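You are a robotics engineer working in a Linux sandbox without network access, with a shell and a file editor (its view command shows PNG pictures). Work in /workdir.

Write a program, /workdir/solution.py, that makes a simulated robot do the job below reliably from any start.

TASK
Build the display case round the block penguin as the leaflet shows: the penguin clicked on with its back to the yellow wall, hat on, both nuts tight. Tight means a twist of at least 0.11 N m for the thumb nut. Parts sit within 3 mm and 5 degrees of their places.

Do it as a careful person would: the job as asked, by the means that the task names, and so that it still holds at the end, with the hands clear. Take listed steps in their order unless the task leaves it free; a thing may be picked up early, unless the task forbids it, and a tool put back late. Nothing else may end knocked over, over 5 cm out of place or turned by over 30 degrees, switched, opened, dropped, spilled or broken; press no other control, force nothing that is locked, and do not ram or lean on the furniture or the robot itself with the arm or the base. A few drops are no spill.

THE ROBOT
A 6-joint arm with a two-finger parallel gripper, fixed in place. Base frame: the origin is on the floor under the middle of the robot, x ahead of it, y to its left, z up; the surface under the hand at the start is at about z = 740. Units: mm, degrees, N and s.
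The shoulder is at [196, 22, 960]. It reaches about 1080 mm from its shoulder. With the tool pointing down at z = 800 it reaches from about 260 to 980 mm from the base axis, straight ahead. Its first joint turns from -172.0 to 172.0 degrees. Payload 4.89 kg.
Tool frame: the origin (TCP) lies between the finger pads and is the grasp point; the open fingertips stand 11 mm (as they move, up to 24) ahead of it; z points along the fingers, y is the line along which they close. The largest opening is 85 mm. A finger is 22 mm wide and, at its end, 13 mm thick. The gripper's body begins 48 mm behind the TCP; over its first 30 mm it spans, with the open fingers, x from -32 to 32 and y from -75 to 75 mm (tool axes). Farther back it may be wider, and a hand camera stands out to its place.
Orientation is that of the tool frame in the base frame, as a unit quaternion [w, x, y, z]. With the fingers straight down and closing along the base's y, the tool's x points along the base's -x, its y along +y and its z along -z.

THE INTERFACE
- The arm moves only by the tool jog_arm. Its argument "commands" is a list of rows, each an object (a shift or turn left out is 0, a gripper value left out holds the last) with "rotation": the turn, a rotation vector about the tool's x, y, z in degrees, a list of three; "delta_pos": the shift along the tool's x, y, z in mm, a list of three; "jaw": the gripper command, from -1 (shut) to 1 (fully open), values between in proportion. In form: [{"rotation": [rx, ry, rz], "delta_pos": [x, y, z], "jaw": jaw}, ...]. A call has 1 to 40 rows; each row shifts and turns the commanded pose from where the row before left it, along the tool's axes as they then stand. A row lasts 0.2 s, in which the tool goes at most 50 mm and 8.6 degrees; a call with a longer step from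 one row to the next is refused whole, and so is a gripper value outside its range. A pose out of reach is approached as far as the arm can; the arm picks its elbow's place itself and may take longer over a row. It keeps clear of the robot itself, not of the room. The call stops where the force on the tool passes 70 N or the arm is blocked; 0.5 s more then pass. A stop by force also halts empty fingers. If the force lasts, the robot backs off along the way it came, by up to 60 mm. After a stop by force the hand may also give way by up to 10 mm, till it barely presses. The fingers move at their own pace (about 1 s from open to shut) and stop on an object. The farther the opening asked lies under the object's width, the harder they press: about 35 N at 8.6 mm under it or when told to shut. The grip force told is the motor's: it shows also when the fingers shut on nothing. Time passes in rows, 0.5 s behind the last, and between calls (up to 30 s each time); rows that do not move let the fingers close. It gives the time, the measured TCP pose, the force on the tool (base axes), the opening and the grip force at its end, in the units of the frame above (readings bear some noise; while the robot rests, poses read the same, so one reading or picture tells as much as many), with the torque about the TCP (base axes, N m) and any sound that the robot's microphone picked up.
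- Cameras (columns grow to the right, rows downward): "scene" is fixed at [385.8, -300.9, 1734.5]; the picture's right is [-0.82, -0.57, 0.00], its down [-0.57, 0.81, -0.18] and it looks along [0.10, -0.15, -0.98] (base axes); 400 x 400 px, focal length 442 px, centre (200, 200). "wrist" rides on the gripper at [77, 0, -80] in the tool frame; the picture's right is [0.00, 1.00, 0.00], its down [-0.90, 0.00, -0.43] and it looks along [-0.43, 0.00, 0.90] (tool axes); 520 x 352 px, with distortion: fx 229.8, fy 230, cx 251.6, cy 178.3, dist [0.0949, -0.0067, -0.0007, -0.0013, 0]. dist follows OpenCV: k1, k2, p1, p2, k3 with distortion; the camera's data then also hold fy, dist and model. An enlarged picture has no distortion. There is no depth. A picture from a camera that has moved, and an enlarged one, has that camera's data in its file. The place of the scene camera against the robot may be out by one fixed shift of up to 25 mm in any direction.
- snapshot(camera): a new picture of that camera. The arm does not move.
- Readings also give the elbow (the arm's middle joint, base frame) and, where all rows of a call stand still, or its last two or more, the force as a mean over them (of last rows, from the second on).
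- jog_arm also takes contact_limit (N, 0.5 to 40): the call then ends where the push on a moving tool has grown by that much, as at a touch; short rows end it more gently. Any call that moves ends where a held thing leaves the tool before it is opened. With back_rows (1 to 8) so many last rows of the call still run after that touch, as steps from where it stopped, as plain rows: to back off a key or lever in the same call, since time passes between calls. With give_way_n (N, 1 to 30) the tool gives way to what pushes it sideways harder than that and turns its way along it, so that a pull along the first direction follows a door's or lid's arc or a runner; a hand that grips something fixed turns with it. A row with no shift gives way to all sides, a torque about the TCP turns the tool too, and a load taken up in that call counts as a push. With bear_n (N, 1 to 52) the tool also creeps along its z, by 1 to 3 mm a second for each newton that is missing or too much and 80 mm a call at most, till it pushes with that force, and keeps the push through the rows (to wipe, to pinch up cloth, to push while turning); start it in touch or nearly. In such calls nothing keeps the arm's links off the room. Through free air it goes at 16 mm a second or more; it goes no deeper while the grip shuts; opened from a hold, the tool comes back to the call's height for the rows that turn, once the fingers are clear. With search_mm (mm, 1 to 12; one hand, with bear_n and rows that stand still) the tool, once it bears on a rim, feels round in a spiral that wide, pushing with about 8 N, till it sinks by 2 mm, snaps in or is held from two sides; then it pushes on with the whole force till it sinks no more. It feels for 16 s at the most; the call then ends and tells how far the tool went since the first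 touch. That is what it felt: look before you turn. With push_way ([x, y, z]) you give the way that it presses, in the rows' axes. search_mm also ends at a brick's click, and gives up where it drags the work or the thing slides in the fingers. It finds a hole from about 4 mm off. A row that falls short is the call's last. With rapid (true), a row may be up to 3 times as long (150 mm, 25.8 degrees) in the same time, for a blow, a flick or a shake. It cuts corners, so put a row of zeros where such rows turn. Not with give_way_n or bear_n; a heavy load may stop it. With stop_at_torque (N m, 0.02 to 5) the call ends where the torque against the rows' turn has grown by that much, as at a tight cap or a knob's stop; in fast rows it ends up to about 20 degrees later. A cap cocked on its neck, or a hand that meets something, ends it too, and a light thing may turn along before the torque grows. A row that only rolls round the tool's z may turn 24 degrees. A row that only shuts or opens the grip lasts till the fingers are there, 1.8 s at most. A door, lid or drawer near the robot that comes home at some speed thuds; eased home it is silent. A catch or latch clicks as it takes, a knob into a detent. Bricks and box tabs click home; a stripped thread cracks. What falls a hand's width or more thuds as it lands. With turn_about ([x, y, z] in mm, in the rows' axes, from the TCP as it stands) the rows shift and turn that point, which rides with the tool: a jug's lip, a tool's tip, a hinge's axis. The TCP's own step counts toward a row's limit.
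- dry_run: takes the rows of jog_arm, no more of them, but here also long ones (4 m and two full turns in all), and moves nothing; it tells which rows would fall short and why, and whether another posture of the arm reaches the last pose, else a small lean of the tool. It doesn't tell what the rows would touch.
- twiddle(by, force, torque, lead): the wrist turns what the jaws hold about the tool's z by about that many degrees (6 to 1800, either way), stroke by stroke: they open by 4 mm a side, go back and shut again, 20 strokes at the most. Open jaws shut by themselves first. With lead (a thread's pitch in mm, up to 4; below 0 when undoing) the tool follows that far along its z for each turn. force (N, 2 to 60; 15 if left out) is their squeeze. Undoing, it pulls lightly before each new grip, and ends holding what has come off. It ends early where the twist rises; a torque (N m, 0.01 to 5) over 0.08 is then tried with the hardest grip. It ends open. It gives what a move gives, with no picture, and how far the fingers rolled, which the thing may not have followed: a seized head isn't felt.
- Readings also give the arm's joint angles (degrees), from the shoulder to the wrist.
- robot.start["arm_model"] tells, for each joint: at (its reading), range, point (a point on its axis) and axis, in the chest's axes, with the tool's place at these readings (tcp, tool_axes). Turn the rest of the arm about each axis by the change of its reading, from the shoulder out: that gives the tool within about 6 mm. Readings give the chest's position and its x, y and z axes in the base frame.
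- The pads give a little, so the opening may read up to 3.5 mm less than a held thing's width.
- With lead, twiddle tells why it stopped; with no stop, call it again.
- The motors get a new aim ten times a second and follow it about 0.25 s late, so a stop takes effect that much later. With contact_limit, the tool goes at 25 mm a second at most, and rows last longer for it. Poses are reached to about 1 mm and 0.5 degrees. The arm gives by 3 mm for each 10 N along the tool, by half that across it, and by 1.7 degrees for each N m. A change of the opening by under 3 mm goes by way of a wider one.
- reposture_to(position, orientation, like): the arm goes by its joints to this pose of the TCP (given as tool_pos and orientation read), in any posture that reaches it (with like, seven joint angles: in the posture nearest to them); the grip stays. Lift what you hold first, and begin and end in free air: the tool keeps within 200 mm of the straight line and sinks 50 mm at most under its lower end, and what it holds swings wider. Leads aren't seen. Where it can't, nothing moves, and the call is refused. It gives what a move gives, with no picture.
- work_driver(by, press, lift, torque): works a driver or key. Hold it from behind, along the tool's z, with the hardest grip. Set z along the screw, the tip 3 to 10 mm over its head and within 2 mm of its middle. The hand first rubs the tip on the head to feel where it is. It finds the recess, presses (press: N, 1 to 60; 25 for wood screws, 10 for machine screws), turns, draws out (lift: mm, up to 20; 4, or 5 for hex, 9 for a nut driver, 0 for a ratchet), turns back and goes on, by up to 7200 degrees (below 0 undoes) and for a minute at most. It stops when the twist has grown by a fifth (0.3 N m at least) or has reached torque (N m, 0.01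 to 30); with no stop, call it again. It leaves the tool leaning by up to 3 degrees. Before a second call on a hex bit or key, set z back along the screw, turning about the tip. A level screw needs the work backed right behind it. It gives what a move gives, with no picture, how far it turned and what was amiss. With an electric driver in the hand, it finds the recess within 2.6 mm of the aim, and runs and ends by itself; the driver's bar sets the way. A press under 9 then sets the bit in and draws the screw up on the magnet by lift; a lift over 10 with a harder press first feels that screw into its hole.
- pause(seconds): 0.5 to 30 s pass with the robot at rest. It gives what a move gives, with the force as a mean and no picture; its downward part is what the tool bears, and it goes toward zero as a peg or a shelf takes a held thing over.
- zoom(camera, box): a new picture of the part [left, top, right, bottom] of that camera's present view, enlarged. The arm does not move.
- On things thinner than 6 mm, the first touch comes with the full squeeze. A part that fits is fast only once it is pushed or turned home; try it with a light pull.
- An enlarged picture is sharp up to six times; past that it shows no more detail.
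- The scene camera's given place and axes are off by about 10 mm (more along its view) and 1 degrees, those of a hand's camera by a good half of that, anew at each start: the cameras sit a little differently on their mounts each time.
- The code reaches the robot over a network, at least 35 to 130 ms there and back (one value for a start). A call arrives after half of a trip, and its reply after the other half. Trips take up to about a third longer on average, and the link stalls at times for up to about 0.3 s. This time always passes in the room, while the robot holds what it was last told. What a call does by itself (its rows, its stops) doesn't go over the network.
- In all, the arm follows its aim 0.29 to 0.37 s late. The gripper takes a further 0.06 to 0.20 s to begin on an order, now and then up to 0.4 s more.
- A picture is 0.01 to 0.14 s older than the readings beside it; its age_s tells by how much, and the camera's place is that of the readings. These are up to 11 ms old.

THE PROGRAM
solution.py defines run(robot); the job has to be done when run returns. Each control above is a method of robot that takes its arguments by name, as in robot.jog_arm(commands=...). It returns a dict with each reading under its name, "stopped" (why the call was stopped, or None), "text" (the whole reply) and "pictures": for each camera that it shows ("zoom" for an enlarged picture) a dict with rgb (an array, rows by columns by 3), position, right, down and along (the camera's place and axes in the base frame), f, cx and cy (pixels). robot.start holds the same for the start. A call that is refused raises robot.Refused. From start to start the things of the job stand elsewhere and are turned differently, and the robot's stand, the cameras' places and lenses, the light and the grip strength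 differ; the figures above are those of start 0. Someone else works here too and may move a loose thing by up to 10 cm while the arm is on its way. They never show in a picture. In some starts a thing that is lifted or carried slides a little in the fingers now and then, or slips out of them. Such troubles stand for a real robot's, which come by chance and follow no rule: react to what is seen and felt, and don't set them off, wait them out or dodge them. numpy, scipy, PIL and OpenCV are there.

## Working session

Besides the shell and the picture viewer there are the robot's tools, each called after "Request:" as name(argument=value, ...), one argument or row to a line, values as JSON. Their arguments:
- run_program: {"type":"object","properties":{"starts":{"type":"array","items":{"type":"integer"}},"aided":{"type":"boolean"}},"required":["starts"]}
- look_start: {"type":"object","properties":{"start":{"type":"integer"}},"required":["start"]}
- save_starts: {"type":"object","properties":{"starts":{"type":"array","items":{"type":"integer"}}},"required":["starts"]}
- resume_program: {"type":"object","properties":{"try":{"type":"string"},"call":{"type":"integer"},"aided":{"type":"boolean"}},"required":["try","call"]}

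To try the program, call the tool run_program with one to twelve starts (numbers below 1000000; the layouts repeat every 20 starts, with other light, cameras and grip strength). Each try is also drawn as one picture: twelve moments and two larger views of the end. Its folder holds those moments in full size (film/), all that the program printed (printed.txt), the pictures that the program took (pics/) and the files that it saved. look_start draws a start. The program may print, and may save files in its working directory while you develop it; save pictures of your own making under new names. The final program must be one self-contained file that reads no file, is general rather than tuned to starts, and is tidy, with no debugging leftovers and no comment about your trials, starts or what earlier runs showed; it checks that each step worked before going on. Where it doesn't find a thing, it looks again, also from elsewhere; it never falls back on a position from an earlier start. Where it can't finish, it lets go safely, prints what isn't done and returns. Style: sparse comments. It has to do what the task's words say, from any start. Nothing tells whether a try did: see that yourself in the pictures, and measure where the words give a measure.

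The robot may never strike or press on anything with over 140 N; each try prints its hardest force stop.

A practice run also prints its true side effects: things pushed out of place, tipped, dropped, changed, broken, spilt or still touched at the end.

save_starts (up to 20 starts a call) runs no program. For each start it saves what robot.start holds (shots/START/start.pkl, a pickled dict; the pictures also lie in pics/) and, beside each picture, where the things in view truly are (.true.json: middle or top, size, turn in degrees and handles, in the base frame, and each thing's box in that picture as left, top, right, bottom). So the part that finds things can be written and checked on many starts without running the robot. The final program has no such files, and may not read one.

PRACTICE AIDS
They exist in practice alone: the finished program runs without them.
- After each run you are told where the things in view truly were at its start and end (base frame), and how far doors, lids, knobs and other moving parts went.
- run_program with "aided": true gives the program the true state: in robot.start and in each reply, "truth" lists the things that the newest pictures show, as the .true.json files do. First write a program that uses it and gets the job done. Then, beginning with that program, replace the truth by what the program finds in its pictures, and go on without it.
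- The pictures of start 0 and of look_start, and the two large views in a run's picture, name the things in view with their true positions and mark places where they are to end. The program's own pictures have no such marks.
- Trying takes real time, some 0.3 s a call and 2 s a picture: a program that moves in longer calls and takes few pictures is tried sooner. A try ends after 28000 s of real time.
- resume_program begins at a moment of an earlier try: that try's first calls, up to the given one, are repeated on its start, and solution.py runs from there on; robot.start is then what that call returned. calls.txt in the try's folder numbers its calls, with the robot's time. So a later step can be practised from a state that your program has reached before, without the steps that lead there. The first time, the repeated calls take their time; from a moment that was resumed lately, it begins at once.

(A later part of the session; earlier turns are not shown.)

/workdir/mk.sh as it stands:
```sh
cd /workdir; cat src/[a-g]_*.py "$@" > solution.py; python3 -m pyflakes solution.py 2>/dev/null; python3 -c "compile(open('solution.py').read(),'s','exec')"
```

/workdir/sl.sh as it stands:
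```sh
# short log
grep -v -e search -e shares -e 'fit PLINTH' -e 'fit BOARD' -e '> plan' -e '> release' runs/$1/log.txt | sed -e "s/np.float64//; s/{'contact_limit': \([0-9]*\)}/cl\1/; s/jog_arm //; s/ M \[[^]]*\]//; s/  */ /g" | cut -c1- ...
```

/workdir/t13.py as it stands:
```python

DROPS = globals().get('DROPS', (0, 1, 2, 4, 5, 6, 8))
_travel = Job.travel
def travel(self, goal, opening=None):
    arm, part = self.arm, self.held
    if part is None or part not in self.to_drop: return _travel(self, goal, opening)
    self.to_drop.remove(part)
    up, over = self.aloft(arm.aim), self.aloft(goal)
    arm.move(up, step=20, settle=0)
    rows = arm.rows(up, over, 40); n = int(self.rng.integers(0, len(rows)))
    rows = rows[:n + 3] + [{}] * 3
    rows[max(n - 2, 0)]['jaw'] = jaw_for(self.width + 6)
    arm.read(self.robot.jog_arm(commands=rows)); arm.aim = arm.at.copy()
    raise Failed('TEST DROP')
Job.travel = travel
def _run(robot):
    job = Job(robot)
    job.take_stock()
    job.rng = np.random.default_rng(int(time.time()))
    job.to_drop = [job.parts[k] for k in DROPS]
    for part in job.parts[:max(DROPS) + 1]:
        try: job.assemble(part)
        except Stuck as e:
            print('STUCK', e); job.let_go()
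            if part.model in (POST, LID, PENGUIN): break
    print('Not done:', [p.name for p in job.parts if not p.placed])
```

```bash
cd /workdir && sed -i "s/(0, 1, 2, 4, 5, 6, 8))/(0, 1, 2, 3, 4, 6, 7, 8, 9))/; s/n = int(self.rng.integers(0, len(rows)))/n = int(self.rng.integers(0, min(len(rows), 9)))/" t13.py && sed -i "s/job.rng = np.random.default_rng(int(time.time()))/job.rng = np.random.default_rng(int(time.time() * 1000))/" t13.py && sh mk.sh dbg.py t13.py
```

```text
(no output)
```

Request:
run_program(
  starts=[6,7,8,9,10,11],
  aided=true,
)

```text
start 6: the program ran to its end; ended at 4056 s after 1548 calls; force stops 0; side effects: case hat on the floor; case lid was dropped, not set down; case penguin was dropped, not set down; case post2 was dropped, not set down; case post1 was dropped, not set down; picture: runs/031_start6/film.png
truly, at the start (base frame, mm): case plinth middle [570.0, -435.0, 815.0], turned -143.0 degrees; corner post middle [354.0, -562.0, 798.0], turned -137.0 degrees; corner post middle [303.0, -609.0, 798.0], turned -137.0 degrees; acrylic pane middle [635.0, -291.0, 797.0], turned -137.0 degrees; acrylic pane middle [672.0, -331.0, 797.0], turned -137.0 degrees; acrylic pane middle [710.0, -372.0, 797.0], turned -137.0 degrees; case lid middle [493.0, -689.0, 761.0], turned 57.0 degrees; block penguin middle [269.0, -657.0, 782.0], turned -49.0 degrees; red bobble hat middle [428.0, -406.0, 758.0], turned 7.0 degrees; thumb nut middle [753.0, -409.0, 755.0], turned -50.0 degrees; thumb nut middle [598.0, -598.0, 755.0], turned -85.0 degrees
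truly, at the end (base frame, mm): case plinth middle [569.0, -434.0, 815.0], turned -144.0 degrees; corner post middle [579.0, -369.0, 818.0], turned 37.0 degrees; corner post middle [504.0, -424.0, 818.0], turned -143.0 degrees; acrylic pane middle [631.0, -332.0, 805.0], turned -137.0 degrees; acrylic pane middle [672.0, -333.0, 797.0], turned -137.0 degrees; acrylic pane middle [685.0, -530.0, 749.0], turned -9.0 degrees; case lid middle [569.0, -434.0, 881.0], turned -54.0 degrees; thumb nut middle [469.0, -626.0, 759.0], turned -87.0 degrees; thumb nut middle [505.0, -424.0, 880.0], turned 159.0 degrees; case work board middle [562.0, -506.0, 754.0], turned -137.0 degrees; case leaflet middle [743.0, -758.0, 873.0], turned -134.0 degrees
penguin: TEST DROP
penguin: the penguin is not seen where it was
hat: TEST DROP
STUCK the hat was not found
left post: TEST DROP
right post: TEST DROP
left pane: TEST DROP
STUCK the left pane was not found
right pane: the hand met something beside the right pane
right pane: the hand met something beside the right pane
right pane: the hand met something beside the right pane
right pane: the hand met something beside the right pane
right pane: the hand met something beside the right pane
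right pane: the hand met something beside the right pane
right pane: the hand met something beside the right pane
right pane: the hand met something beside the right pane
STUCK the right pane was not found
front pane: TEST DROP
front pane: the hand met something beside the front pane
front pane: the hand met something beside the front pane
front pane: the hand met something beside the front pane
front pane: the hand met something beside the front pane
front pane: the hand met something beside the front pane
front pane: the hand met something beside the front pane
front pane: stopped in row 10: the held thing left the tool; the commanded pose is now the measured one
STUCK the front pane could not be fitted
lid: TEST DROP
left nut: TEST DROP
left nut: stopped in row 31: the force on the tool changed by as much as was asked; the commanded pose now lies on the row's line, as far along as the tool got
left nut: stopped in row 31: the force on the tool changed by as much as was asked; the commanded pose now lies on the row's line, as far along as the tool got
left nut: stopped in row 32: the force on the tool changed by as much as was asked; the commanded pose now lies on the row's line, as far along as the tool got
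left nut: stopped in row 31: the force on the tool changed by as much as was asked; the commanded pose now lies on the row's line, as far along as the tool got
left nut: stopped in row 2: the held thing left the tool; the commanded pose is now the measured one
STUCK the left nut could not be fitted
right nut: TEST DROP
Not done: ['hat', 'left pane', 'right pane', 'front pane', 'left nut']
cpu 1058 wall 4227 pics 438

start 7: the program ran to its end; ended at 2655 s after 1014 calls; force stops 0; side effects: case lid was dropped, not set down; case post2 was dropped, not set down; case penguin was dropped, not set down; case post1 was dropped, not set down; picture: runs/031_start7/film.png
truly, at the start (base frame, mm): case plinth middle [422.0, -308.0, 815.0], turned -124.0 degrees; corner post middle [240.0, -399.0, 798.0], turned -137.0 degrees; corner post middle [189.0, -446.0, 798.0], turned -137.0 degrees; acrylic pane middle [519.0, -126.0, 797.0], turned -137.0 degrees; acrylic pane middle [556.0, -166.0, 797.0], turned -137.0 degrees; acrylic pane middle [594.0, -207.0, 797.0], turned -137.0 degrees; case lid middle [365.0, -513.0, 761.0], turned -138.0 degrees; block penguin middle [224.0, -535.0, 786.0], turned 30.0 degrees; red bobble hat middle [604.0, -103.0, 760.0], turned 159.0 degrees; thumb nut middle [684.0, -250.0, 755.0], turned -84.0 degrees; thumb nut middle [548.0, -362.0, 755.0], turned 18.0 degrees; case work board middle [447.0, -342.0, 754.0], turned -137.0 degrees; folded yellow t-shirt middle [81.0, -654.0, 771.0], turned -134.0 degrees; folded yellow t-shirt middle [91.0, -658.0, 750.0], turned -136.0 degrees
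truly, at the end (base frame, mm): case plinth middle [421.0, -308.0, 815.0], turned -124.0 degrees; corner post middle [357.0, -320.0, 818.0], turned -125.0 degrees; acrylic pane middle [557.0, -168.0, 797.0], turned -137.0 degrees; case lid middle [421.0, -308.0, 881.0], turned 56.0 degrees; red bobble hat middle [874.0, -7.0, 756.0], turned -132.0 degrees; thumb nut middle [409.0, -244.0, 880.0], turned 38.0 degrees; thumb nut middle [357.0, -320.0, 880.0], turned -120.0 degrees; case work board middle [447.0, -342.0, 754.0], turned -137.0 degrees; case leaflet middle [643.0, -587.0, 873.0], turned -129.0 degrees
penguin: TEST DROP
hat: TEST DROP
STUCK the hat was not found
left post: TEST DROP
right post: TEST DROP
left pane: TEST DROP
left pane: the fingers missed the left pane
left pane: the fingers missed the left pane
left pane: the fingers missed the left pane
left pane: the fingers missed the left pane
left pane: the fingers missed the left pane
left pane: the fingers missed the left pane
left pane: the fingers missed the left pane
left pane: the fingers missed the left pane
STUCK the left pane could not be fitted
right pane: the fingers missed the right pane
right pane: the fingers missed the right pane
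right pane: the fingers missed the right pane
right pane: the fingers missed the right pane
right pane: the fingers missed the right pane
right pane: the fingers missed the right pane
right pane: the fingers missed the right pane
right pane: the fingers missed the right pane
right pane: the fingers missed the right pane
STUCK the right pane could not be fitted
front pane: TEST DROP
lid: TEST DROP
left nut: TEST DROP
right nut: TEST DROP
Not done: ['hat', 'left pane', 'right pane']
cpu 525 wall 2780 pics 271

start 8: the program ran to its end; ended at 2195 s after 779 calls; force stops 0; side effects: case post1 was dropped, not set down; case lid was dropped, not set down; case penguin was dropped, not set down; case post2 was dropped, not set down; picture: runs/031_start8/film.png
truly, at the start (base frame, mm): case plinth middle [434.0, -372.0, 815.0], turned -30.0 degrees; corner post middle [284.0, -489.0, 798.0], turned -138.0 degrees; corner post middle [232.0, -537.0, 798.0], turned -138.0 degrees; acrylic pane middle [566.0, -220.0, 797.0], turned -138.0 degrees; acrylic pane middle [603.0, -261.0, 797.0], turned -138.0 degrees; acrylic pane middle [640.0, -301.0, 797.0], turned -138.0 degrees; case lid middle [285.0, -615.0, 761.0], turned 47.0 degrees; block penguin middle [379.0, -687.0, 786.0], turned 149.0 degrees; red bobble hat middle [709.0, -301.0, 760.0], turned -30.0 degrees; thumb nut middle [484.0, -566.0, 755.0], turned 136.0 degrees; thumb nut middle [627.0, -392.0, 755.0], turned -130.0 degrees; black two-by-four brick middle [839.0, 98.0, 746.0], turned -135.0 degrees
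truly, at the end (base frame, mm): case plinth middle [434.0, -372.0, 815.0], turned -30.0 degrees; corner post middle [371.0, -389.0, 818.0], turned 154.0 degrees; corner post middle [451.0, -435.0, 818.0], turned 65.0 degrees; acrylic pane middle [394.0, -349.0, 817.0], turned 59.0 degrees; acrylic pane middle [411.0, -412.0, 817.0], turned -30.0 degrees; case lid middle [434.0, -372.0, 881.0], turned -120.0 degrees; block penguin middle [432.0, -375.0, 811.0], turned -30.0 degrees; thumb nut middle [451.0, -435.0, 880.0], turned 17.0 degrees; thumb nut middle [371.0, -389.0, 880.0], turned -163.0 degrees; case work board middle [492.0, -435.0, 754.0], turned -138.0 degrees; case leaflet middle [622.0, -738.0, 873.0], turned -137.0 degrees
penguin: TEST DROP
hat: TEST DROP
left post: TEST DROP
left post: stopped in row 8: the held thing left the tool; the commanded pose is now the measured one
right post: TEST DROP
left pane: TEST DROP
front pane: TEST DROP
lid: TEST DROP
left nut: the left nut is not seen where it was
left nut: TEST DROP
right nut: TEST DROP
Not done: []
cpu 475 wall 2577 pics 208

start 9: the program ran to its end; ended at 2119 s after 732 calls; force stops 0; side effects: none; picture: runs/031_start9/film.png
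truly, at the start (base frame, mm): case plinth middle [413.0, -454.0, 815.0], turned -48.0 degrees; corner post middle [310.0, -546.0, 798.0], turned -134.0 degrees; corner post middle [261.0, -596.0, 798.0], turned -134.0 degrees; acrylic pane middle [576.0, -261.0, 797.0], turned -134.0 degrees; acrylic pane middle [615.0, -299.0, 797.0], turned -134.0 degrees; acrylic pane middle [655.0, -338.0, 797.0], turned -134.0 degrees; case lid middle [460.0, -687.0, 761.0], turned -49.0 degrees; block penguin middle [413.0, -794.0, 786.0], turned -70.0 degrees; red bobble hat middle [695.0, -405.0, 760.0], turned -132.0 degrees; thumb nut middle [668.0, -212.0, 755.0], turned -90.0 degrees; thumb nut middle [512.0, -277.0, 755.0], turned -124.0 degrees; case work board middle [514.0, -480.0, 754.0], turned -134.0 degrees
truly, at the end (base frame, mm): case plinth middle [413.0, -454.0, 815.0], turned -48.0 degrees; corner post middle [310.0, -546.0, 798.0], turned -134.0 degrees; corner post middle [261.0, -596.0, 798.0], turned -134.0 degrees; acrylic pane middle [576.0, -261.0, 797.0], turned -134.0 degrees; acrylic pane middle [615.0, -299.0, 797.0], turned -134.0 degrees; acrylic pane middle [655.0, -338.0, 797.0], turned -134.0 degrees; case lid middle [460.0, -687.0, 761.0], turned -49.0 degrees; block penguin middle [356.0, -515.0, 775.0], turned 130.0 degrees; red bobble hat middle [695.0, -405.0, 760.0], turned -132.0 degrees; thumb nut middle [668.0, -212.0, 755.0], turned -90.0 degrees; thumb nut middle [512.0, -277.0, 755.0], turned -124.0 degrees; case work board middle [514.0, -480.0, 754.0], turned -134.0 degrees; case leaflet middle [715.0, -704.0, 873.0], turned -134.0 degrees; crumpled yellow t-shirt middle [1072.0, -469.0, 767.0]
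penguin: TEST DROP
penguin: the penguin cannot be grasped
penguin: the penguin cannot be grasped
penguin: the penguin cannot be grasped
penguin: the penguin cannot be grasped
penguin: the penguin cannot be grasped
penguin: the penguin cannot be grasped
STUCK the penguin was not found
Not done: ['penguin', 'hat', 'left post', 'right post', 'left pane', 'right pane', 'front pane', 'lid', 'left nut', 'right nut']
cpu 967 wall 2631 pics 240

start 10: the program ran to its end; ended at 3093 s after 1089 calls; force stops 0; side effects: case nut1 on the floor; case penguin was dropped, not set down; case lid was dropped, not set down; case post2 was dropped, not set down; case post1 was dropped, not set down; picture: runs/031_start10/film.png
truly, at the start (base frame, mm): case plinth middle [481.0, -509.0, 815.0], turned -135.0 degrees; corner post middle [315.0, -612.0, 798.0], turned -135.0 degrees; corner post middle [265.0, -661.0, 798.0], turned -135.0 degrees; acrylic pane middle [584.0, -330.0, 797.0], turned -135.0 degrees; acrylic pane middle [623.0, -369.0, 797.0], turned -135.0 degrees; acrylic pane middle [662.0, -408.0, 797.0], turned -135.0 degrees; case lid middle [383.0, -728.0, 761.0], turned -175.0 degrees; block penguin middle [535.0, -638.0, 786.0], turned -121.0 degrees; red bobble hat middle [742.0, -483.0, 760.0], turned -57.0 degrees; thumb nut middle [354.0, -531.0, 755.0], turned 19.0 degrees; thumb nut middle [629.0, -491.0, 755.0], turned -95.0 degrees
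truly, at the end (base frame, mm): case plinth middle [481.0, -509.0, 815.0], turned -135.0 degrees; corner post middle [481.0, -445.0, 818.0], turned 45.0 degrees; corner post middle [416.0, -510.0, 818.0], turned -135.0 degrees; acrylic pane middle [513.0, -477.0, 817.0], turned -45.0 degrees; case lid middle [480.0, -510.0, 881.0], turned 45.0 degrees; red bobble hat middle [902.0, -477.0, 752.0], turned -179.0 degrees; thumb nut middle [416.0, -509.0, 880.0], turned 107.0 degrees; case work board middle [520.0, -548.0, 754.0], turned -135.0 degrees; case leaflet middle [801.0, -715.0, 873.0], turned -135.0 degrees
penguin: TEST DROP
hat: TEST DROP
hat: stopped in row 1: the held thing left the tool; the commanded pose is now the measured one
hat: the hat cannot be grasped
hat: the hat cannot be grasped
hat: the hat cannot be grasped
hat: the hat cannot be grasped
hat: the hat cannot be grasped
hat: the hat cannot be grasped
hat: the hat cannot be grasped
STUCK the hat could not be fitted
left post: TEST DROP
right post: TEST DROP
left pane: TEST DROP
left pane: stopped in row 2: the held thing left the tool; the commanded pose is now the measured one
front pane: TEST DROP
front pane: the front pane cannot be grasped
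front pane: stopped in row 32: the held thing left the tool; the commanded pose is now the measured one
front pane: the fingers missed the front pane
lid: TEST DROP
left nut: TEST DROP
left nut: the left nut cannot be grasped
STUCK the left nut was not found
right nut: TEST DROP
Not done: ['hat', 'left nut']
cpu 1030 wall 3526 pics 307

start 11: the program ran to its end; ended at 998 s after 322 calls; force stops 0; side effects: case post1 on the floor; picture: runs/031_start11/film.png
truly, at the start (base frame, mm): case plinth middle [642.0, -348.0, 815.0], turned 130.0 degrees; corner post middle [395.0, -384.0, 798.0], turned -136.0 degrees; corner post middle [345.0, -432.0, 798.0], turned -136.0 degrees; acrylic pane middle [671.0, -108.0, 797.0], turned -136.0 degrees; acrylic pane middle [709.0, -148.0, 797.0], turned -136.0 degrees; acrylic pane middle [747.0, -188.0, 797.0], turned -136.0 degrees; case lid middle [410.0, -513.0, 761.0], turned 5.0 degrees; block penguin middle [469.0, -329.0, 786.0], turned -38.0 degrees; red bobble hat middle [567.0, -482.0, 760.0], turned 122.0 degrees; thumb nut middle [516.0, -206.0, 755.0], turned 133.0 degrees; thumb nut middle [649.0, -85.0, 755.0], turned -125.0 degrees; case work board middle [602.0, -325.0, 754.0], turned -136.0 degrees; case leaflet middle [830.0, -553.0, 873.0], turned -125.0 degrees
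truly, at the end (base frame, mm): case plinth middle [642.0, -348.0, 815.0], turned 130.0 degrees; corner post middle [299.0, -58.0, 9.0], turned 46.0 degrees; corner post middle [345.0, -432.0, 798.0], turned -136.0 degrees; acrylic pane middle [671.0, -108.0, 797.0], turned -136.0 degrees; acrylic pane middle [709.0, -148.0, 797.0], turned -136.0 degrees; acrylic pane middle [747.0, -188.0, 797.0], turned -136.0 degrees; case lid middle [410.0, -513.0, 761.0], turned 5.0 degrees; block penguin middle [645.0, -346.0, 811.0], turned 130.0 degrees; red bobble hat middle [642.0, -348.0, 851.0], turned -50.0 degrees; thumb nut middle [516.0, -206.0, 755.0], turned 133.0 degrees; thumb nut middle [649.0, -85.0, 755.0], turned -125.0 degrees; case work board middle [602.0, -325.0, 754.0], turned -136.0 degrees; case leaflet middle [830.0, -553.0, 873.0], turned -125.0 degrees
penguin: the penguin is not seen where it was
penguin: TEST DROP
hat: TEST DROP
left post: TEST DROP
STUCK the left post was not found
Not done: ['left post', 'right post', 'left pane', 'right pane', 'front pane', 'lid', 'left nut', 'right nut']
cpu 442 wall 1314 pics 99
```

```bash
cd /workdir; sh sl.sh 031_start9 170 | grep -e PENGUIN -e '>' -e FAIL | sed -n 9,22p; echo; sh sl.sh 031_start7 170 | grep -A24 "recover left pane" | head -26
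```

```text
[ 41 104s] {} -> None [415.7, -791.7, 946.4] F [0.23, 0.09, 0.31] w 51.2 0.1 
[ 43 108s] f016 fit PENGUIN v [14] 0.77 n201 d [ 0.1 -0.1 -0. -0. -0. -0.6] at [ 416. -792.2 746.2] yaw -70.4 tilt 0.0 ERR [-0.6 0.5 -1.9] low -1.8 yaw -0 tilt 0
[ 45 114s] {} -> None [415.9, -792.8, 816.1] F [0.01, -0.06, -0.03] w 32.2 29.2 
[ 46 114s] f017 fit PENGUIN v [15] 0.88 n155 d [ 0. 0.5 -0.1 -0. 0.1 -0.2] at [ 416.4 -791.7 746.4] yaw -70.6 tilt 0.1 ERR [-0.2 1.1 -1.8] low -1.7 yaw 0 tilt 0
[ 47 116s] > insert penguin
[ 49 122s] {} -> None [411.2, -453.8, 990.0] F [-0.11, 0.6, -0.14] w 39.8 0.1 {'heard': 'thud'}
[ 49 122s] < FAILED insert TEST DROP
[ 49 122s] > recover penguin
[ 49 122s] > hunt penguin
[ 51 126s] {} -> None [474.2, -543.7, 944.8] F [0.33, -0.08, -0.16] w 85.1 0.1 
[ 58 138s] f018 measure PENGUIN v [16, 17, 18] 0.24 n126 d [-13.5 7.1 8.2 1.3 10.3 -3.8] at [ 448.9 -423. 801.8] yaw -14.3 tilt 89.2 ERR [81.6 55.7 24.3] low 38.6 yaw -14
[ 58 138s] f019 measure PENGUIN v [16, 17, 18] 0.35 n150 d [16.9 -3.6 1.8 1.2 -4.9 -3.3] at [ 478.3 -440.3 784.8] yaw -53.5 tilt 87.5 ERR [91.6 52.2 9.7] low 22.9 yaw 177
[ 58 138s] f020 measure PENGUIN v [16, 17, 18] 0.32 n155 d [-5. -7.5 10.7 -8.9 1. 13.5] at [ 459. -433. 785.6] yaw -56.8 tilt 67.0 ERR [72.4 62.3 21.9] low 33.8 yaw 173 t
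[ 58 138s] f021 measure PENGUIN v [16, 17, 18] 0.32 n95 d [-9.2 1.3 -3.6 2.7 -4.9 -0. ] at [ 425.4 -430.6 763.6] yaw 86.7 tilt 66.1 ERR [98.6 64.2 2.3] low 4.3 yaw -43 ti

[388 830s] > recover left pane
[388 830s] > hunt left pane
[390 834s] {} -> None [471.2, -80.5, 946.0] F [0.0, 0.25, -0.31] w 84.9 0.1 
[397 843s] f087 measure PANE v [114, 115, 116] 0.80 n360 d [-3.5 6.7 -3.9 4.1 2.6 4.4] at [ 507.6 -141.6 764.3] yaw 43.1 tilt 32.8 ERR [-2.1 1.8 -4.1] low -3.5 yaw 0 tilt
[397 843s] f088 measure PANE v [114, 115, 116] 0.70 n330 d [-5. 12. -3.5 8.8 3.4 2.6] at [ 506.5 -139.8 765.6] yaw 43.8 tilt 34.0 ERR [-2.9 2.8 -3.4] low -2.9 yaw 1 tilt 
[397 843s] f089 measure PANE v [114, 115, 116] 0.87 n459 d [-9.9 11.5 4.2 6.6 7.8 -3.1] at [ 509.3 -143.2 766.3] yaw 43.2 tilt 32.2 ERR [-0.8 0.5 -1.8] low -1.6 yaw 0 til
[397 843s] f090 measure PANE v [114, 115, 116] 0.42 n235 d [ 0.8 4.5 5.6 8.4 -0.5 -9.6] at [ 554.4 -202.3 828.9] yaw 21.3 tilt 50.7 ERR [ 3.2 -8.8 -12.5] low -14.5 yaw -2
[397 843s] > examine left pane
[403 859s] f091 measure PANE v [117, 118] 0.92 n387 d [ 0.2 0.5 0.2 0.6 0.2 -0.2] at [ 509.2 -142.8 766.8] yaw 43.1 tilt 32.8 ERR [-0.4 0.6 -1.6] low -1.1 yaw 0 tilt 33
[403 859s] < hunt cpu 10.1
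[403 859s] grasp merit -1.9 open 15 at [ 0. 0. 107.] lean 0
[403 859s] < plan cpu 15.8
[403 859s] > pick left pane
[405 878s] {} -> None [558.6, -197.8, 944.9] F [0.08, -0.09, 0.23] w 15.0 0.0 
[407 882s] f092 fit PANE v [119] 0.89 n165 d [-0.6 -0.2 0.1 -0. 0.2 0.3] at [ 508.9 -143.5 766.8] yaw 43.4 tilt 32.8 ERR [-0.6 0.1 -1.6] low -1.1 yaw 0 tilt 33
[409 891s] {} -> None [549.3, -187.1, 859.0] F [2.37, -1.98, 6.56] w 8.8 35.7 
[410 893s] {} -> None [549.4, -187.4, 859.1] F [0.26, -0.22, -0.38] w 15.5 0.0 
[410 893s] < FAILED pick the fingers missed the left pane
[410 893s] > recover left pane
[411 896s] > examine left pane
[413 900s] {} -> None [525.5, -155.5, 947.4] F [-0.02, -0.19, 0.13] w 85.2 0.0 
[417 906s] f093 measure PANE v [120, 121] 0.46 n171 d [-1.2 3.4 -3.7 2.8 -0.8 0.3] at [ 504.7 -140.8 765.5] yaw 43.2 tilt 35.6 ERR [-7.9 11.9 9.8] low 16.1 yaw 0 tilt 15
[417 906s] f094 measure PANE v [120, 121] 0.54 n195 d [-0. 6.2 -6.1 7.2 0.1 0.1] at [ 498.8 -134.5 764.2] yaw 43.4 tilt 42.8 ERR [-10.4 14.7 4.5] low 14.6 yaw 0 tilt 15
[417 906s] f095 measure PANE v [120, 121] 0.44 n147 d [ 7. 11.5 -5.3 11.6 2.6 2.5] at [ 591.5 -146.8 781.4] yaw 52.4 tilt 74.2 ERR [-10.8 2.7 -29.1] low -31.8 yaw 9 tilt 
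[417 906s] f096 measure PANE v [120, 121] 0.89 n375 d [ 1.3 3.1 2.1 1.9 -1.2 1.9] at [ 522.4 -163.8 746.1] yaw 43.2 tilt 15.1 ERR [-0.8 0.8 -2.1] low -2.3 yaw 0 tilt 15
[417 906s] f097 measure PANE v [120, 121] 0.50 n153 d [ 2.2 5.2 1.9 1.8 4.3 -4.9] at [ 503.8 -248.1 815.5] yaw -66.4 tilt 73.2 ERR [-23.2 -26.9 5.2] low 0.9 yaw 71 tilt 1
```

```bash
cd /workdir && sh sl.sh 031_start6 170 | grep -A14 "recover left pane" | head -15; echo; sh sl.sh 031_start6 170 | grep -A17 "recover front pane" | head -18; echo; sh sl.sh 031_start6 170 | grep -A17 "recover left nut" | head -18
```

```text
[474 1155s] > recover left pane
[474 1155s] > hunt left pane
[476 1159s] {} -> None [599.4, -224.9, 947.5] F [0.03, -0.17, -0.18] w 84.8 0.0 
[483 1168s] f120 measure PANE v [138, 139, 140] 0.41 n221 d [ 3.8 9.9 6.3 10. -0.4 3.2] at [ 693. -330.8 802.4] yaw -144.6 tilt 85.3 ERR [ 16.1 -13.9 1.5] low -1.4 yaw -8
[483 1168s] f121 measure PANE v [138, 139, 140] 0.44 n269 d [ 3.7 2.7 3.3 1.1 4.5 -1. ] at [ 625.1 -324.8 754.4] yaw 41.2 tilt 25.6 ERR [ 5.3 -11.6 -6. ] low -14.4 yaw -2
[483 1168s] f122 measure PANE v [138, 139, 140] 0.41 n252 d [ 7.2 7.3 5.2 2.2 4.9 -2. ] at [ 625.4 -324.6 754.5] yaw 41.0 tilt 25.6 ERR [ 5.5 -11.4 -5.8] low -14.3 yaw -2
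[483 1168s] f123 measure PANE v [138, 139, 140] 0.39 n201 d [-9.4 -6.4 -4.7 -0.2 7.4 4.4] at [ 609.3 -377.2 814.7] yaw -145.5 tilt 82.8 ERR [ 21.7 -20.5 3.5] low -1.3 yaw
[483 1168s] < hunt cpu 7.3
[483 1168s] > hunt left pane
[492 1188s] f124 measure PANE v [141, 142, 143] 0.57 n290 d [-4.6 -5.7 1.8 -2.5 8.9 9. ] at [ 612.6 -375.4 812.4] yaw 147.6 tilt 85.7 ERR [ 20.7 -12.1 3.7] low 1.8 yaw -7
[492 1188s] f125 measure PANE v [141, 142, 143] 0.49 n259 d [-16.2 0.9 4.5 -6.3 14.9 -6.9] at [ 691.6 -317.5 802.6] yaw 177.6 tilt 84.8 ERR [-19.4 -16.9 10.1] low 14.8 ya
[492 1188s] f126 measure PANE v [141, 142, 143] 0.45 n210 d [ 2.1 -0.5 0.6 -0.1 -5.2 4.4] at [ 652.5 -346.2 770.2] yaw -148.2 tilt 14.9 ERR [ 10.4 -10.3 13. ] low -0.8 ya
[492 1188s] f127 measure PANE v [141, 142, 143] 0.60 n292 d [ 2.2 20.8 7.4 20.8 -0.5 -4. ] at [ 615.2 -316.8 764. ] yaw 43.1 tilt 33.4 ERR [ 3.7 -4.8 0.4] low -0.9 yaw 0 
[492 1188s] > examine left pane
[498 1204s] f128 measure PANE v [144, 145] 0.62 n261 d [ 1.7 7.8 -0.3 5.6 -0.8 -0.1] at [ 611.9 -310.8 768.1] yaw 42.5 tilt 39.1 ERR [ 2.5 -2.2 1.5] low 2.6 yaw -1 tilt 3

[846 2024s] > recover front pane
[846 2024s] > hunt front pane
[848 2028s] {} -> None [721.4, -310.0, 947.8] F [0.07, -0.02, -0.12] w 85.3 0.1 
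[855 2040s] f247 measure PANE v [252, 253, 254] 0.36 n50 d [-1.1 -3.3 0.2 -1.8 0.1 -1. ] at [ 681. -561.4 774.5] yaw 53.6 tilt 11.8 ERR [-3.6 8.6 73.9] low 20.3 yaw 59 ti
[855 2040s] f248 measure PANE v [252, 253, 254] 0.84 n410 d [-4.6 4.2 -3.6 3.2 4.5 -8.2] at [ 610.8 -310.5 763.3] yaw 41.3 tilt 36.4 ERR [ 0.7 -1.2 -1.9] low -2.2 yaw -2 
[855 2040s] f249 measure PANE v [252, 253, 254] 0.57 n104 d [-5. -6.4 -2.9 -4.4 0.1 -7.8] at [ 694.3 -529.7 748.9] yaw -171.6 tilt 28.9 ERR [ 3.2 27. 43.3] low -7.4 yaw 1
[855 2040s] f250 measure PANE v [252, 253, 254] 0.55 n113 d [-3.5 2.2 -7.3 2.5 7.4 14. ] at [ 687. -542.5 737.4] yaw -24.8 tilt 18.3 ERR [13.3 28. 35.4] low -23.0 yaw -20
[855 2040s] > examine front pane
[861 2056s] f251 measure PANE v [255, 256] 0.79 n299 d [ 0.2 0.9 0.4 -0.2 -0.1 1.4] at [ 610.7 -310. 764.2] yaw 42.4 tilt 36.2 ERR [ 0.4 -0.6 -0.9] low -0.7 yaw -1 tilt 3
[861 2056s] f252 measure PANE v [255, 256] 0.77 n294 d [-0. 0. -0. 0. -0. -0.] at [ 610.7 -310. 764.2] yaw 42.4 tilt 36.3 ERR [ 0.4 -0.6 -0.9] low -0.7 yaw -1 tilt 36
[861 2056s] f253 measure PANE v [255, 256] 0.57 n215 d [-11.8 -6.2 4.8 -11.2 3.6 6.9] at [ 696.4 -307.1 818.3] yaw 20.1 tilt 80.7 ERR [ -7.9 -12.7 13.3] low 14.8 yaw -23 
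[861 2056s] f254 measure PANE v [255, 256] 0.57 n222 d [10. -6.3 6.7 -2.7 -5.5 -2.6] at [ 630.2 -373.1 806.5] yaw 144.7 tilt 89.2 ERR [-6.3 -7.6 8.8] low 17.1 yaw -78 til
[861 2056s] f255 measure PANE v [255, 256] 0.47 n199 d [ 0. -2. 3.1 -0.6 0.2 0.3] at [ 633. -323.4 752. ] yaw 40.6 tilt 22.0 ERR [12.6 -8.2 -7. ] low -15.1 yaw -2 tilt 36
[861 2056s] < examine cpu 8.3
[861 2056s] < hunt cpu 16.3
[861 2056s] grasp merit 12.6 open 21 at [ 0. 0. 96.] lean 0
[861 2056s] > pick front pane
[863 2068s] {} -> None [664.3, -369.2, 945.2] F [-0.45, 0.46, 0.81] w 20.9 0.0 

[1346 3223s] > recover left nut
[1346 3223s] > hunt left nut
[1348 3229s] {} -> None [749.2, -472.2, 947.5] F [0.02, -0.17, 0.25] w 84.9 0.0 
[1355 3238s] f457 measure NUT v [390, 391, 392] 0.83 n345 d [ -2.2 8.6 7.4 65.1 55.3 -47.6] at [ 711.6 -436.9 760.6] yaw 0.8 tilt 0.0 ERR [-0.4 0.1 -1.4] low -1.5 yaw 7 t
[1355 3238s] f458 measure NUT v [390, 391, 392] 0.83 n346 d [ 2.5 7.3 6.2 79.4 15. -57.5] at [ 711.7 -436.9 760.5] yaw 0.9 tilt 0.0 ERR [-0.3 0.1 -1.5] low -1.5 yaw 7 til
[1355 3238s] f459 measure NUT v [390, 391, 392] 0.83 n347 d [ 4.1 0. 0.6 0.9 -28.3 -0.6] at [ 711.6 -436.9 760.6] yaw 128.6 tilt 0.0 ERR [-0.4 0.1 -1.4] low -1.5 yaw -0 t
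[1355 3238s] f460 measure NUT v [390, 391, 392] 0.82 n341 d [ 0.5 -7.3 1.9 -45.9 20.8 56.1] at [ 711.6 -436.9 760.5] yaw 0.3 tilt 0.0 ERR [-0.4 0.1 -1.5] low -1.5 yaw 6 t
[1355 3238s] > examine left nut
[1361 3266s] f461 measure NUT v [393, 394] 0.78 n218 d [-0. 0.3 0. -0. -0. -0.5] at [ 711.6 -437.2 760.5] yaw 1.4 tilt 0.0 ERR [-0.4 -0.2 -1.5] low -1.6 yaw 7 tilt 180
[1361 3266s] f462 measure NUT v [393, 394] 0.78 n219 d [-0. -0. 0. -0. -0. -0.5] at [ 711.6 -437.2 760.5] yaw 1.9 tilt 0.0 ERR [-0.4 -0.2 -1.5] low -1.6 yaw -7 tilt 180
[1361 3266s] f463 measure NUT v [393, 394] 0.79 n220 d [ 1.8 8.9 9.8 81.4 65.5 -80.8] at [ 711.6 -437.2 760.5] yaw 1.6 tilt 0.0 ERR [-0.4 -0.2 -1.5] low -1.6 yaw -7 tilt 
[1361 3266s] f464 measure NUT v [393, 394] 0.77 n216 d [ 1.5 8. 9.5 84.1 -71.7 40.3] at [ 711.6 -437.2 760.5] yaw 1.7 tilt 0.0 ERR [-0.4 -0.2 -1.5] low -1.6 yaw -7 tilt 1
[1361 3266s] f465 measure NUT v [393, 394] 0.78 n217 d [ 2.6 8.9 8.5 63. -77.9 56.4] at [ 711.6 -437.2 760.5] yaw 1.9 tilt 0.0 ERR [-0.4 -0.2 -1.5] low -1.6 yaw -7 tilt 1
[1361 3266s] < examine cpu 10.9
[1361 3266s] < hunt cpu 30.6
[1361 3266s] grasp merit -2.5 open 40 at [ -0. -5. -17.] lean 146
[1361 3266s] < plan cpu 25.8
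[1361 3266s] > pick left nut
```

```bash
cd /workdir && sh sl.sh 031_start9 170 | grep -e PENGUIN | awk '$0 ~ / 0\.[6-9][0-9] n/' | sed -n 5,7p | cut -c1-170;  sh sl.sh 031_start6 170 | grep -A12 "> pick left nut" | sed -n 14,28p; sh sl.sh 031_start7 170 | grep -A8 "> pick left pane" | sed -n 21,28p; cat > sh.py <<'E'
import sys,cv2,glob,numpy as np
ims=[cv2.imread(glob.glob(f'runs/*{a.split(":")[0]}/f{int(a.split(":")[1]):03d}_*.jpg')[0]) for a in sys.argv[1:]]
ims=[cv2.resize(i,(624,422),interpolation=cv2.INTER_AREA) for i in ims]
while len(ims)%2: ims.append(ims[0]*0)
cv2.imwrite('v/a.png',np.vstack([np.hstack(ims[i:i+2]) for i in range(0,len(ims),2)]))
E
python3 sh.py 031_start7:91 031_start7:96 031_start6:128 031_start6:251
```

```text
[ 88 224s] f029 measure PENGUIN v [27, 28] 0.60 n276 d [ 3.2 1.5 0.3 4.8 -7.2 6.5] at [ 380.1 -537.1 789.9] yaw 129.5 tilt 63.6 ERR [-1.1 1.1 -1.9] low 15.1 yaw -1 tilt 1
[167 454s] f060 measure PENGUIN v [52, 53, 54] 0.87 n317 d [ 4.6 8.5 1.9 15.5 -5.9 5.6] at [ 380.1 -537.2 791.1] yaw 129.0 tilt 61.9 ERR [-0.2 1.1 -1.7] low 15.8 yaw -1 t
[349 990s] f144 measure PENGUIN v [112, 113, 114] 0.88 n329 d [-0.5 -0.3 0.2 1.1 1.2 -2.4] at [ 380.3 -537.4 791. ] yaw 127.8 tilt 61.7 ERR [-0.2 0.7 -1.9] low 15.5 yaw -
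--
[1361 3266s] > pick left nut
[1363 3300s] {} -> None [710.3, -418.4, 947.7] F [-0.21, -0.33, 0.42] w 39.8 0.0 
[1364 3307s] cl8 -> TOUCH [711.0, -419.1, 810.3] F [-0.6, 3.5, 0.8] w 39.8 0.0 
[1364 3307s] < FAILED pick stopped in row 31: the force on the tool changed by as much as was asked; the commanded pose now lies on the row's line, as far along as the to
[1364 3307s] > recover left nut
[1365 3310s] > examine left nut
[1367 3315s] {} -> None [717.7, -433.0, 949.2] F [-0.3, 0.49, 0.01] w 85.2 0.1 
[1371 3321s] f466 measure NUT v [395, 396] 0.87 n242 d [ 0.1 -0. -0.4 0. 0. 1. ] at [ 711.7 -437.2 760.9] yaw 0.7 tilt 0.0 ERR [-0.3 -0.2 -1.1] low -1.2 yaw 7 tilt 180
[1371 3321s] grasp merit -1.6 open 40 at [ -0. -5. -17.] lean 146
[1371 3321s] < plan cpu 31.0
[1371 3321s] > pick left nut
[1373 3357s] {} -> None [711.1, -418.2, 949.0] F [-0.09, -0.22, 0.37] w 40.4 0.0 
[1374 3364s] cl8 -> TOUCH [712.6, -417.8, 809.2] F [-0.9, 2.9, 0.9] w 40.4 0.1 
[1374 3364s] < FAILED pick stopped in row 31: the force on the tool changed by as much as was asked; the commanded pose now lies on the row's line, as far along as the to
[417 906s] > pick left pane
[419 922s] {} -> None [547.2, -189.9, 946.6] F [-0.09, -0.09, -0.27] w 21.2 0.1 
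[421 926s] f098 fit PANE v [122] 0.83 n174 d [ 0.2 -0. 0. -0. -0. -0.1] at [ 522.5 -163.7 746.1] yaw 43.1 tilt 15.1 ERR [-0.7 0.9 -2.1] low -2.3 yaw 0 tilt 15
[423 935s] {} -> None [541.9, -185.6, 838.2] F [4.68, -5.0, -0.53] w 9.6 35.5 
[424 937s] {} -> None [542.0, -185.6, 838.0] F [0.0, -0.29, -0.12] w 21.3 0.0 
[424 937s] < FAILED pick the fingers missed the left pane
[424 937s] > recover left pane
[425 940s] > examine left pane
```

View /workdir/v/a.png

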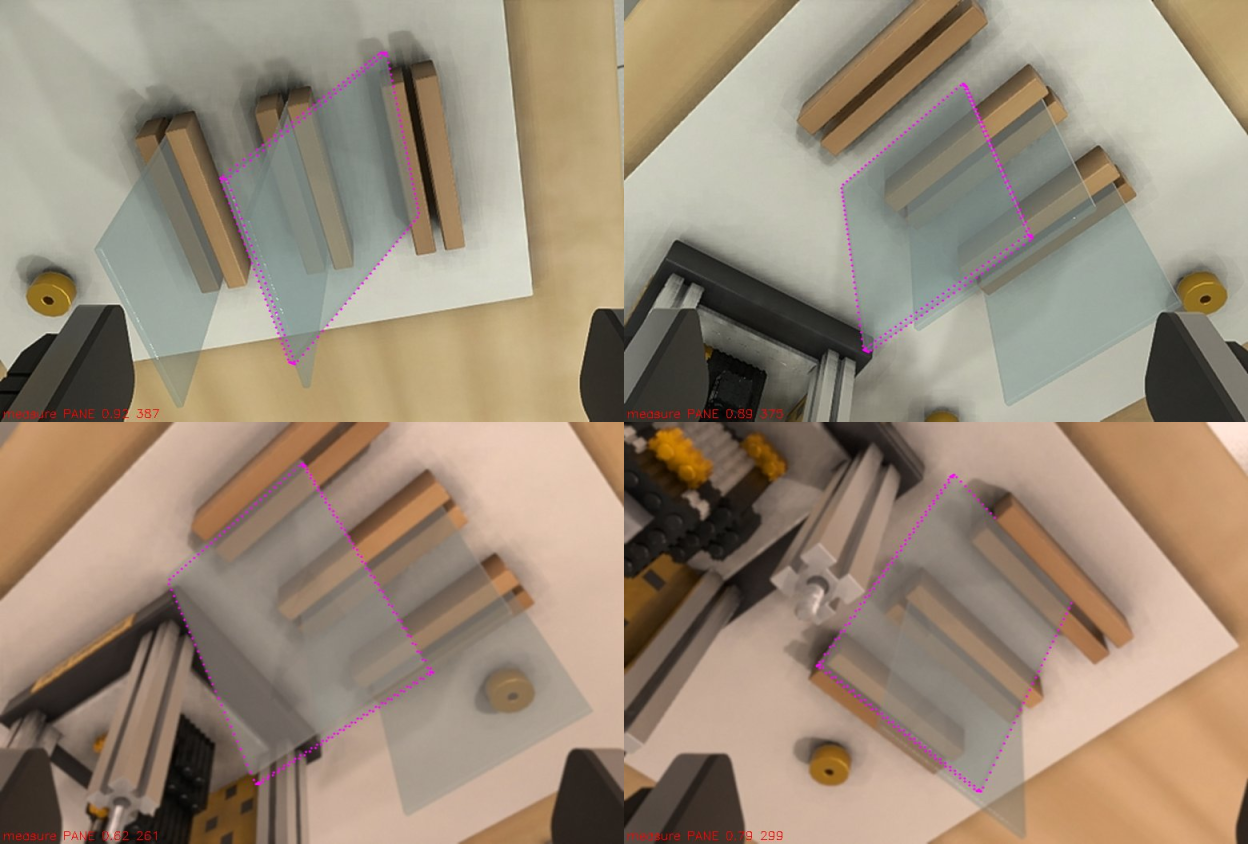

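```bash
cd /workdir && python3 sh.py 031_start9:29 031_start9:60; grep -h -e "measure PENGUIN" -e "> " runs/031_start9/log.txt | awk '/measure/{for(i=1;i<=NF;i++) if($i ~ /^n[0-9]+$/) printf "%s ", $(i-1); next}{sub(/.*> /,"");printf "%s ",toupper($1)}' | cut -c1-1100; echo; sh sl.sh 031_start10 170 | grep -A30 "recover hat" | grep -v 'tilt [0-9]* *$' | awk '!/measure/ || / 0\.[6-9][0-9] n/' | head -24
```

```text
NONE SURVEY CALIBRATE SURVEY EXAMINE 0.72 0.71 PLAN PICK NONE NONE INSERT NONE RECOVER HUNT NONE 0.24 0.35 0.32 0.32 SURVEY EXAMINE 0.24 0.28 0.37 0.36 0.30 SURVEY EXAMINE 0.33 0.46 0.60 0.39 0.49 PLAN RECOVER HUNT 0.32 0.37 0.41 0.33 EXAMINE 0.20 0.20 0.29 0.27 0.24 SURVEY EXAMINE 0.29 0.21 0.28 0.35 0.17 SURVEY EXAMINE 0.34 0.47 0.36 0.39 0.44 SURVEY EXAMINE 0.24 0.18 0.24 0.34 0.27 HUNT 0.33 0.30 0.41 0.37 HUNT 0.87 0.49 0.45 0.53 EXAMINE 0.54 0.54 0.48 0.43 0.49 PLAN RECOVER HUNT 0.29 0.39 0.30 0.35 EXAMINE 0.17 0.14 0.39 0.30 0.41 SURVEY EXAMINE 0.22 0.31 0.43 0.35 0.45 SURVEY EXAMINE 0.21 0.24 0.22 0.22 0.23 SURVEY EXAMINE 0.21 0.31 0.33 0.24 0.36 HUNT 0.33 0.35 0.42 0.40 EXAMINE 0.11 0.19 0.44 0.42 0.21 HUNT 0.51 0.48 0.48 0.52 EXAMINE 0.31 0.30 0.55 0.38 0.40 PLAN RECOVER HUNT 0.32 0.29 0.39 0.38 EXAMINE 0.09 0.22 0.26 0.31 0.26 SURVEY EXAMINE 0.30 0.26 0.43 0.23 0.26 SURVEY EXAMINE 0.29 0.42 0.42 0.44 0.43 SURVEY EXAMINE 0.20 0.29 0.30 0.29 0.26 HUNT 0.43 0.39 0.44 0.42 EXAMINE 0.16 0.17 0.34 0.34 0.19 HUNT 0.88 0.56 0.49 0.55 EXAMINE 0.53 0.54 0.45 0.45 0.37 PLAN RECOVER HU

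[150 425s] > recover hat
[150 425s] > hunt hat
[152 430s] {} -> None [620.1, -432.7, 947.3] F [-0.22, -0.17, 0.16] w 84.8 0.0 
[159 443s] > examine hat
[165 464s] < examine cpu 5.9
[165 464s] < hunt cpu 18.5
[165 464s] grasp merit 12.9 open 51 at [ 0. 0. 27.] lean 0
[165 464s] > pick hat
[167 473s] {} -> None [756.9, -464.9, 945.5] F [0.23, -0.14, 0.24] w 50.6 0.0 
[171 485s] {} -> None [756.3, -465.1, 773.5] F [-0.04, 0.03, 0.06] w 32.2 23.2 
[173 487s] > insert hat
[174 490s] {} -> None [756.5, -463.9, 948.6] F [-0.5, 0.1, 0.4] w 25.2 0.0 {'heard': 'thud'}
[175 491s] > recover hat
[175 491s] > hunt hat
[177 494s] {} -> None [688.9, -428.2, 946.7] F [-0.4, 0.01, 0.06] w 85.3 0.0 
[184 504s] f068 measure HAT v [49, 50, 51] 0.86 n402 d [ -3.7 -1.6 0.1 -15.6 25.1 -6. ] at [ 902.1 -477.4 756.9] yaw -177.7 tilt 3.8 ERR [ 0.5 0.3 -7.1] low -7.9 yaw 1 ti
[184 504s] > examine hat
[187 521s] < examine cpu 6.1
[187 521s] < hunt cpu 18.9
[187 521s] < plan cpu 9.7
[187 521s] > recover hat
[187 521s] > hunt hat
[190 540s] > examine hat
[193 548s] < examine cpu 6.0
```

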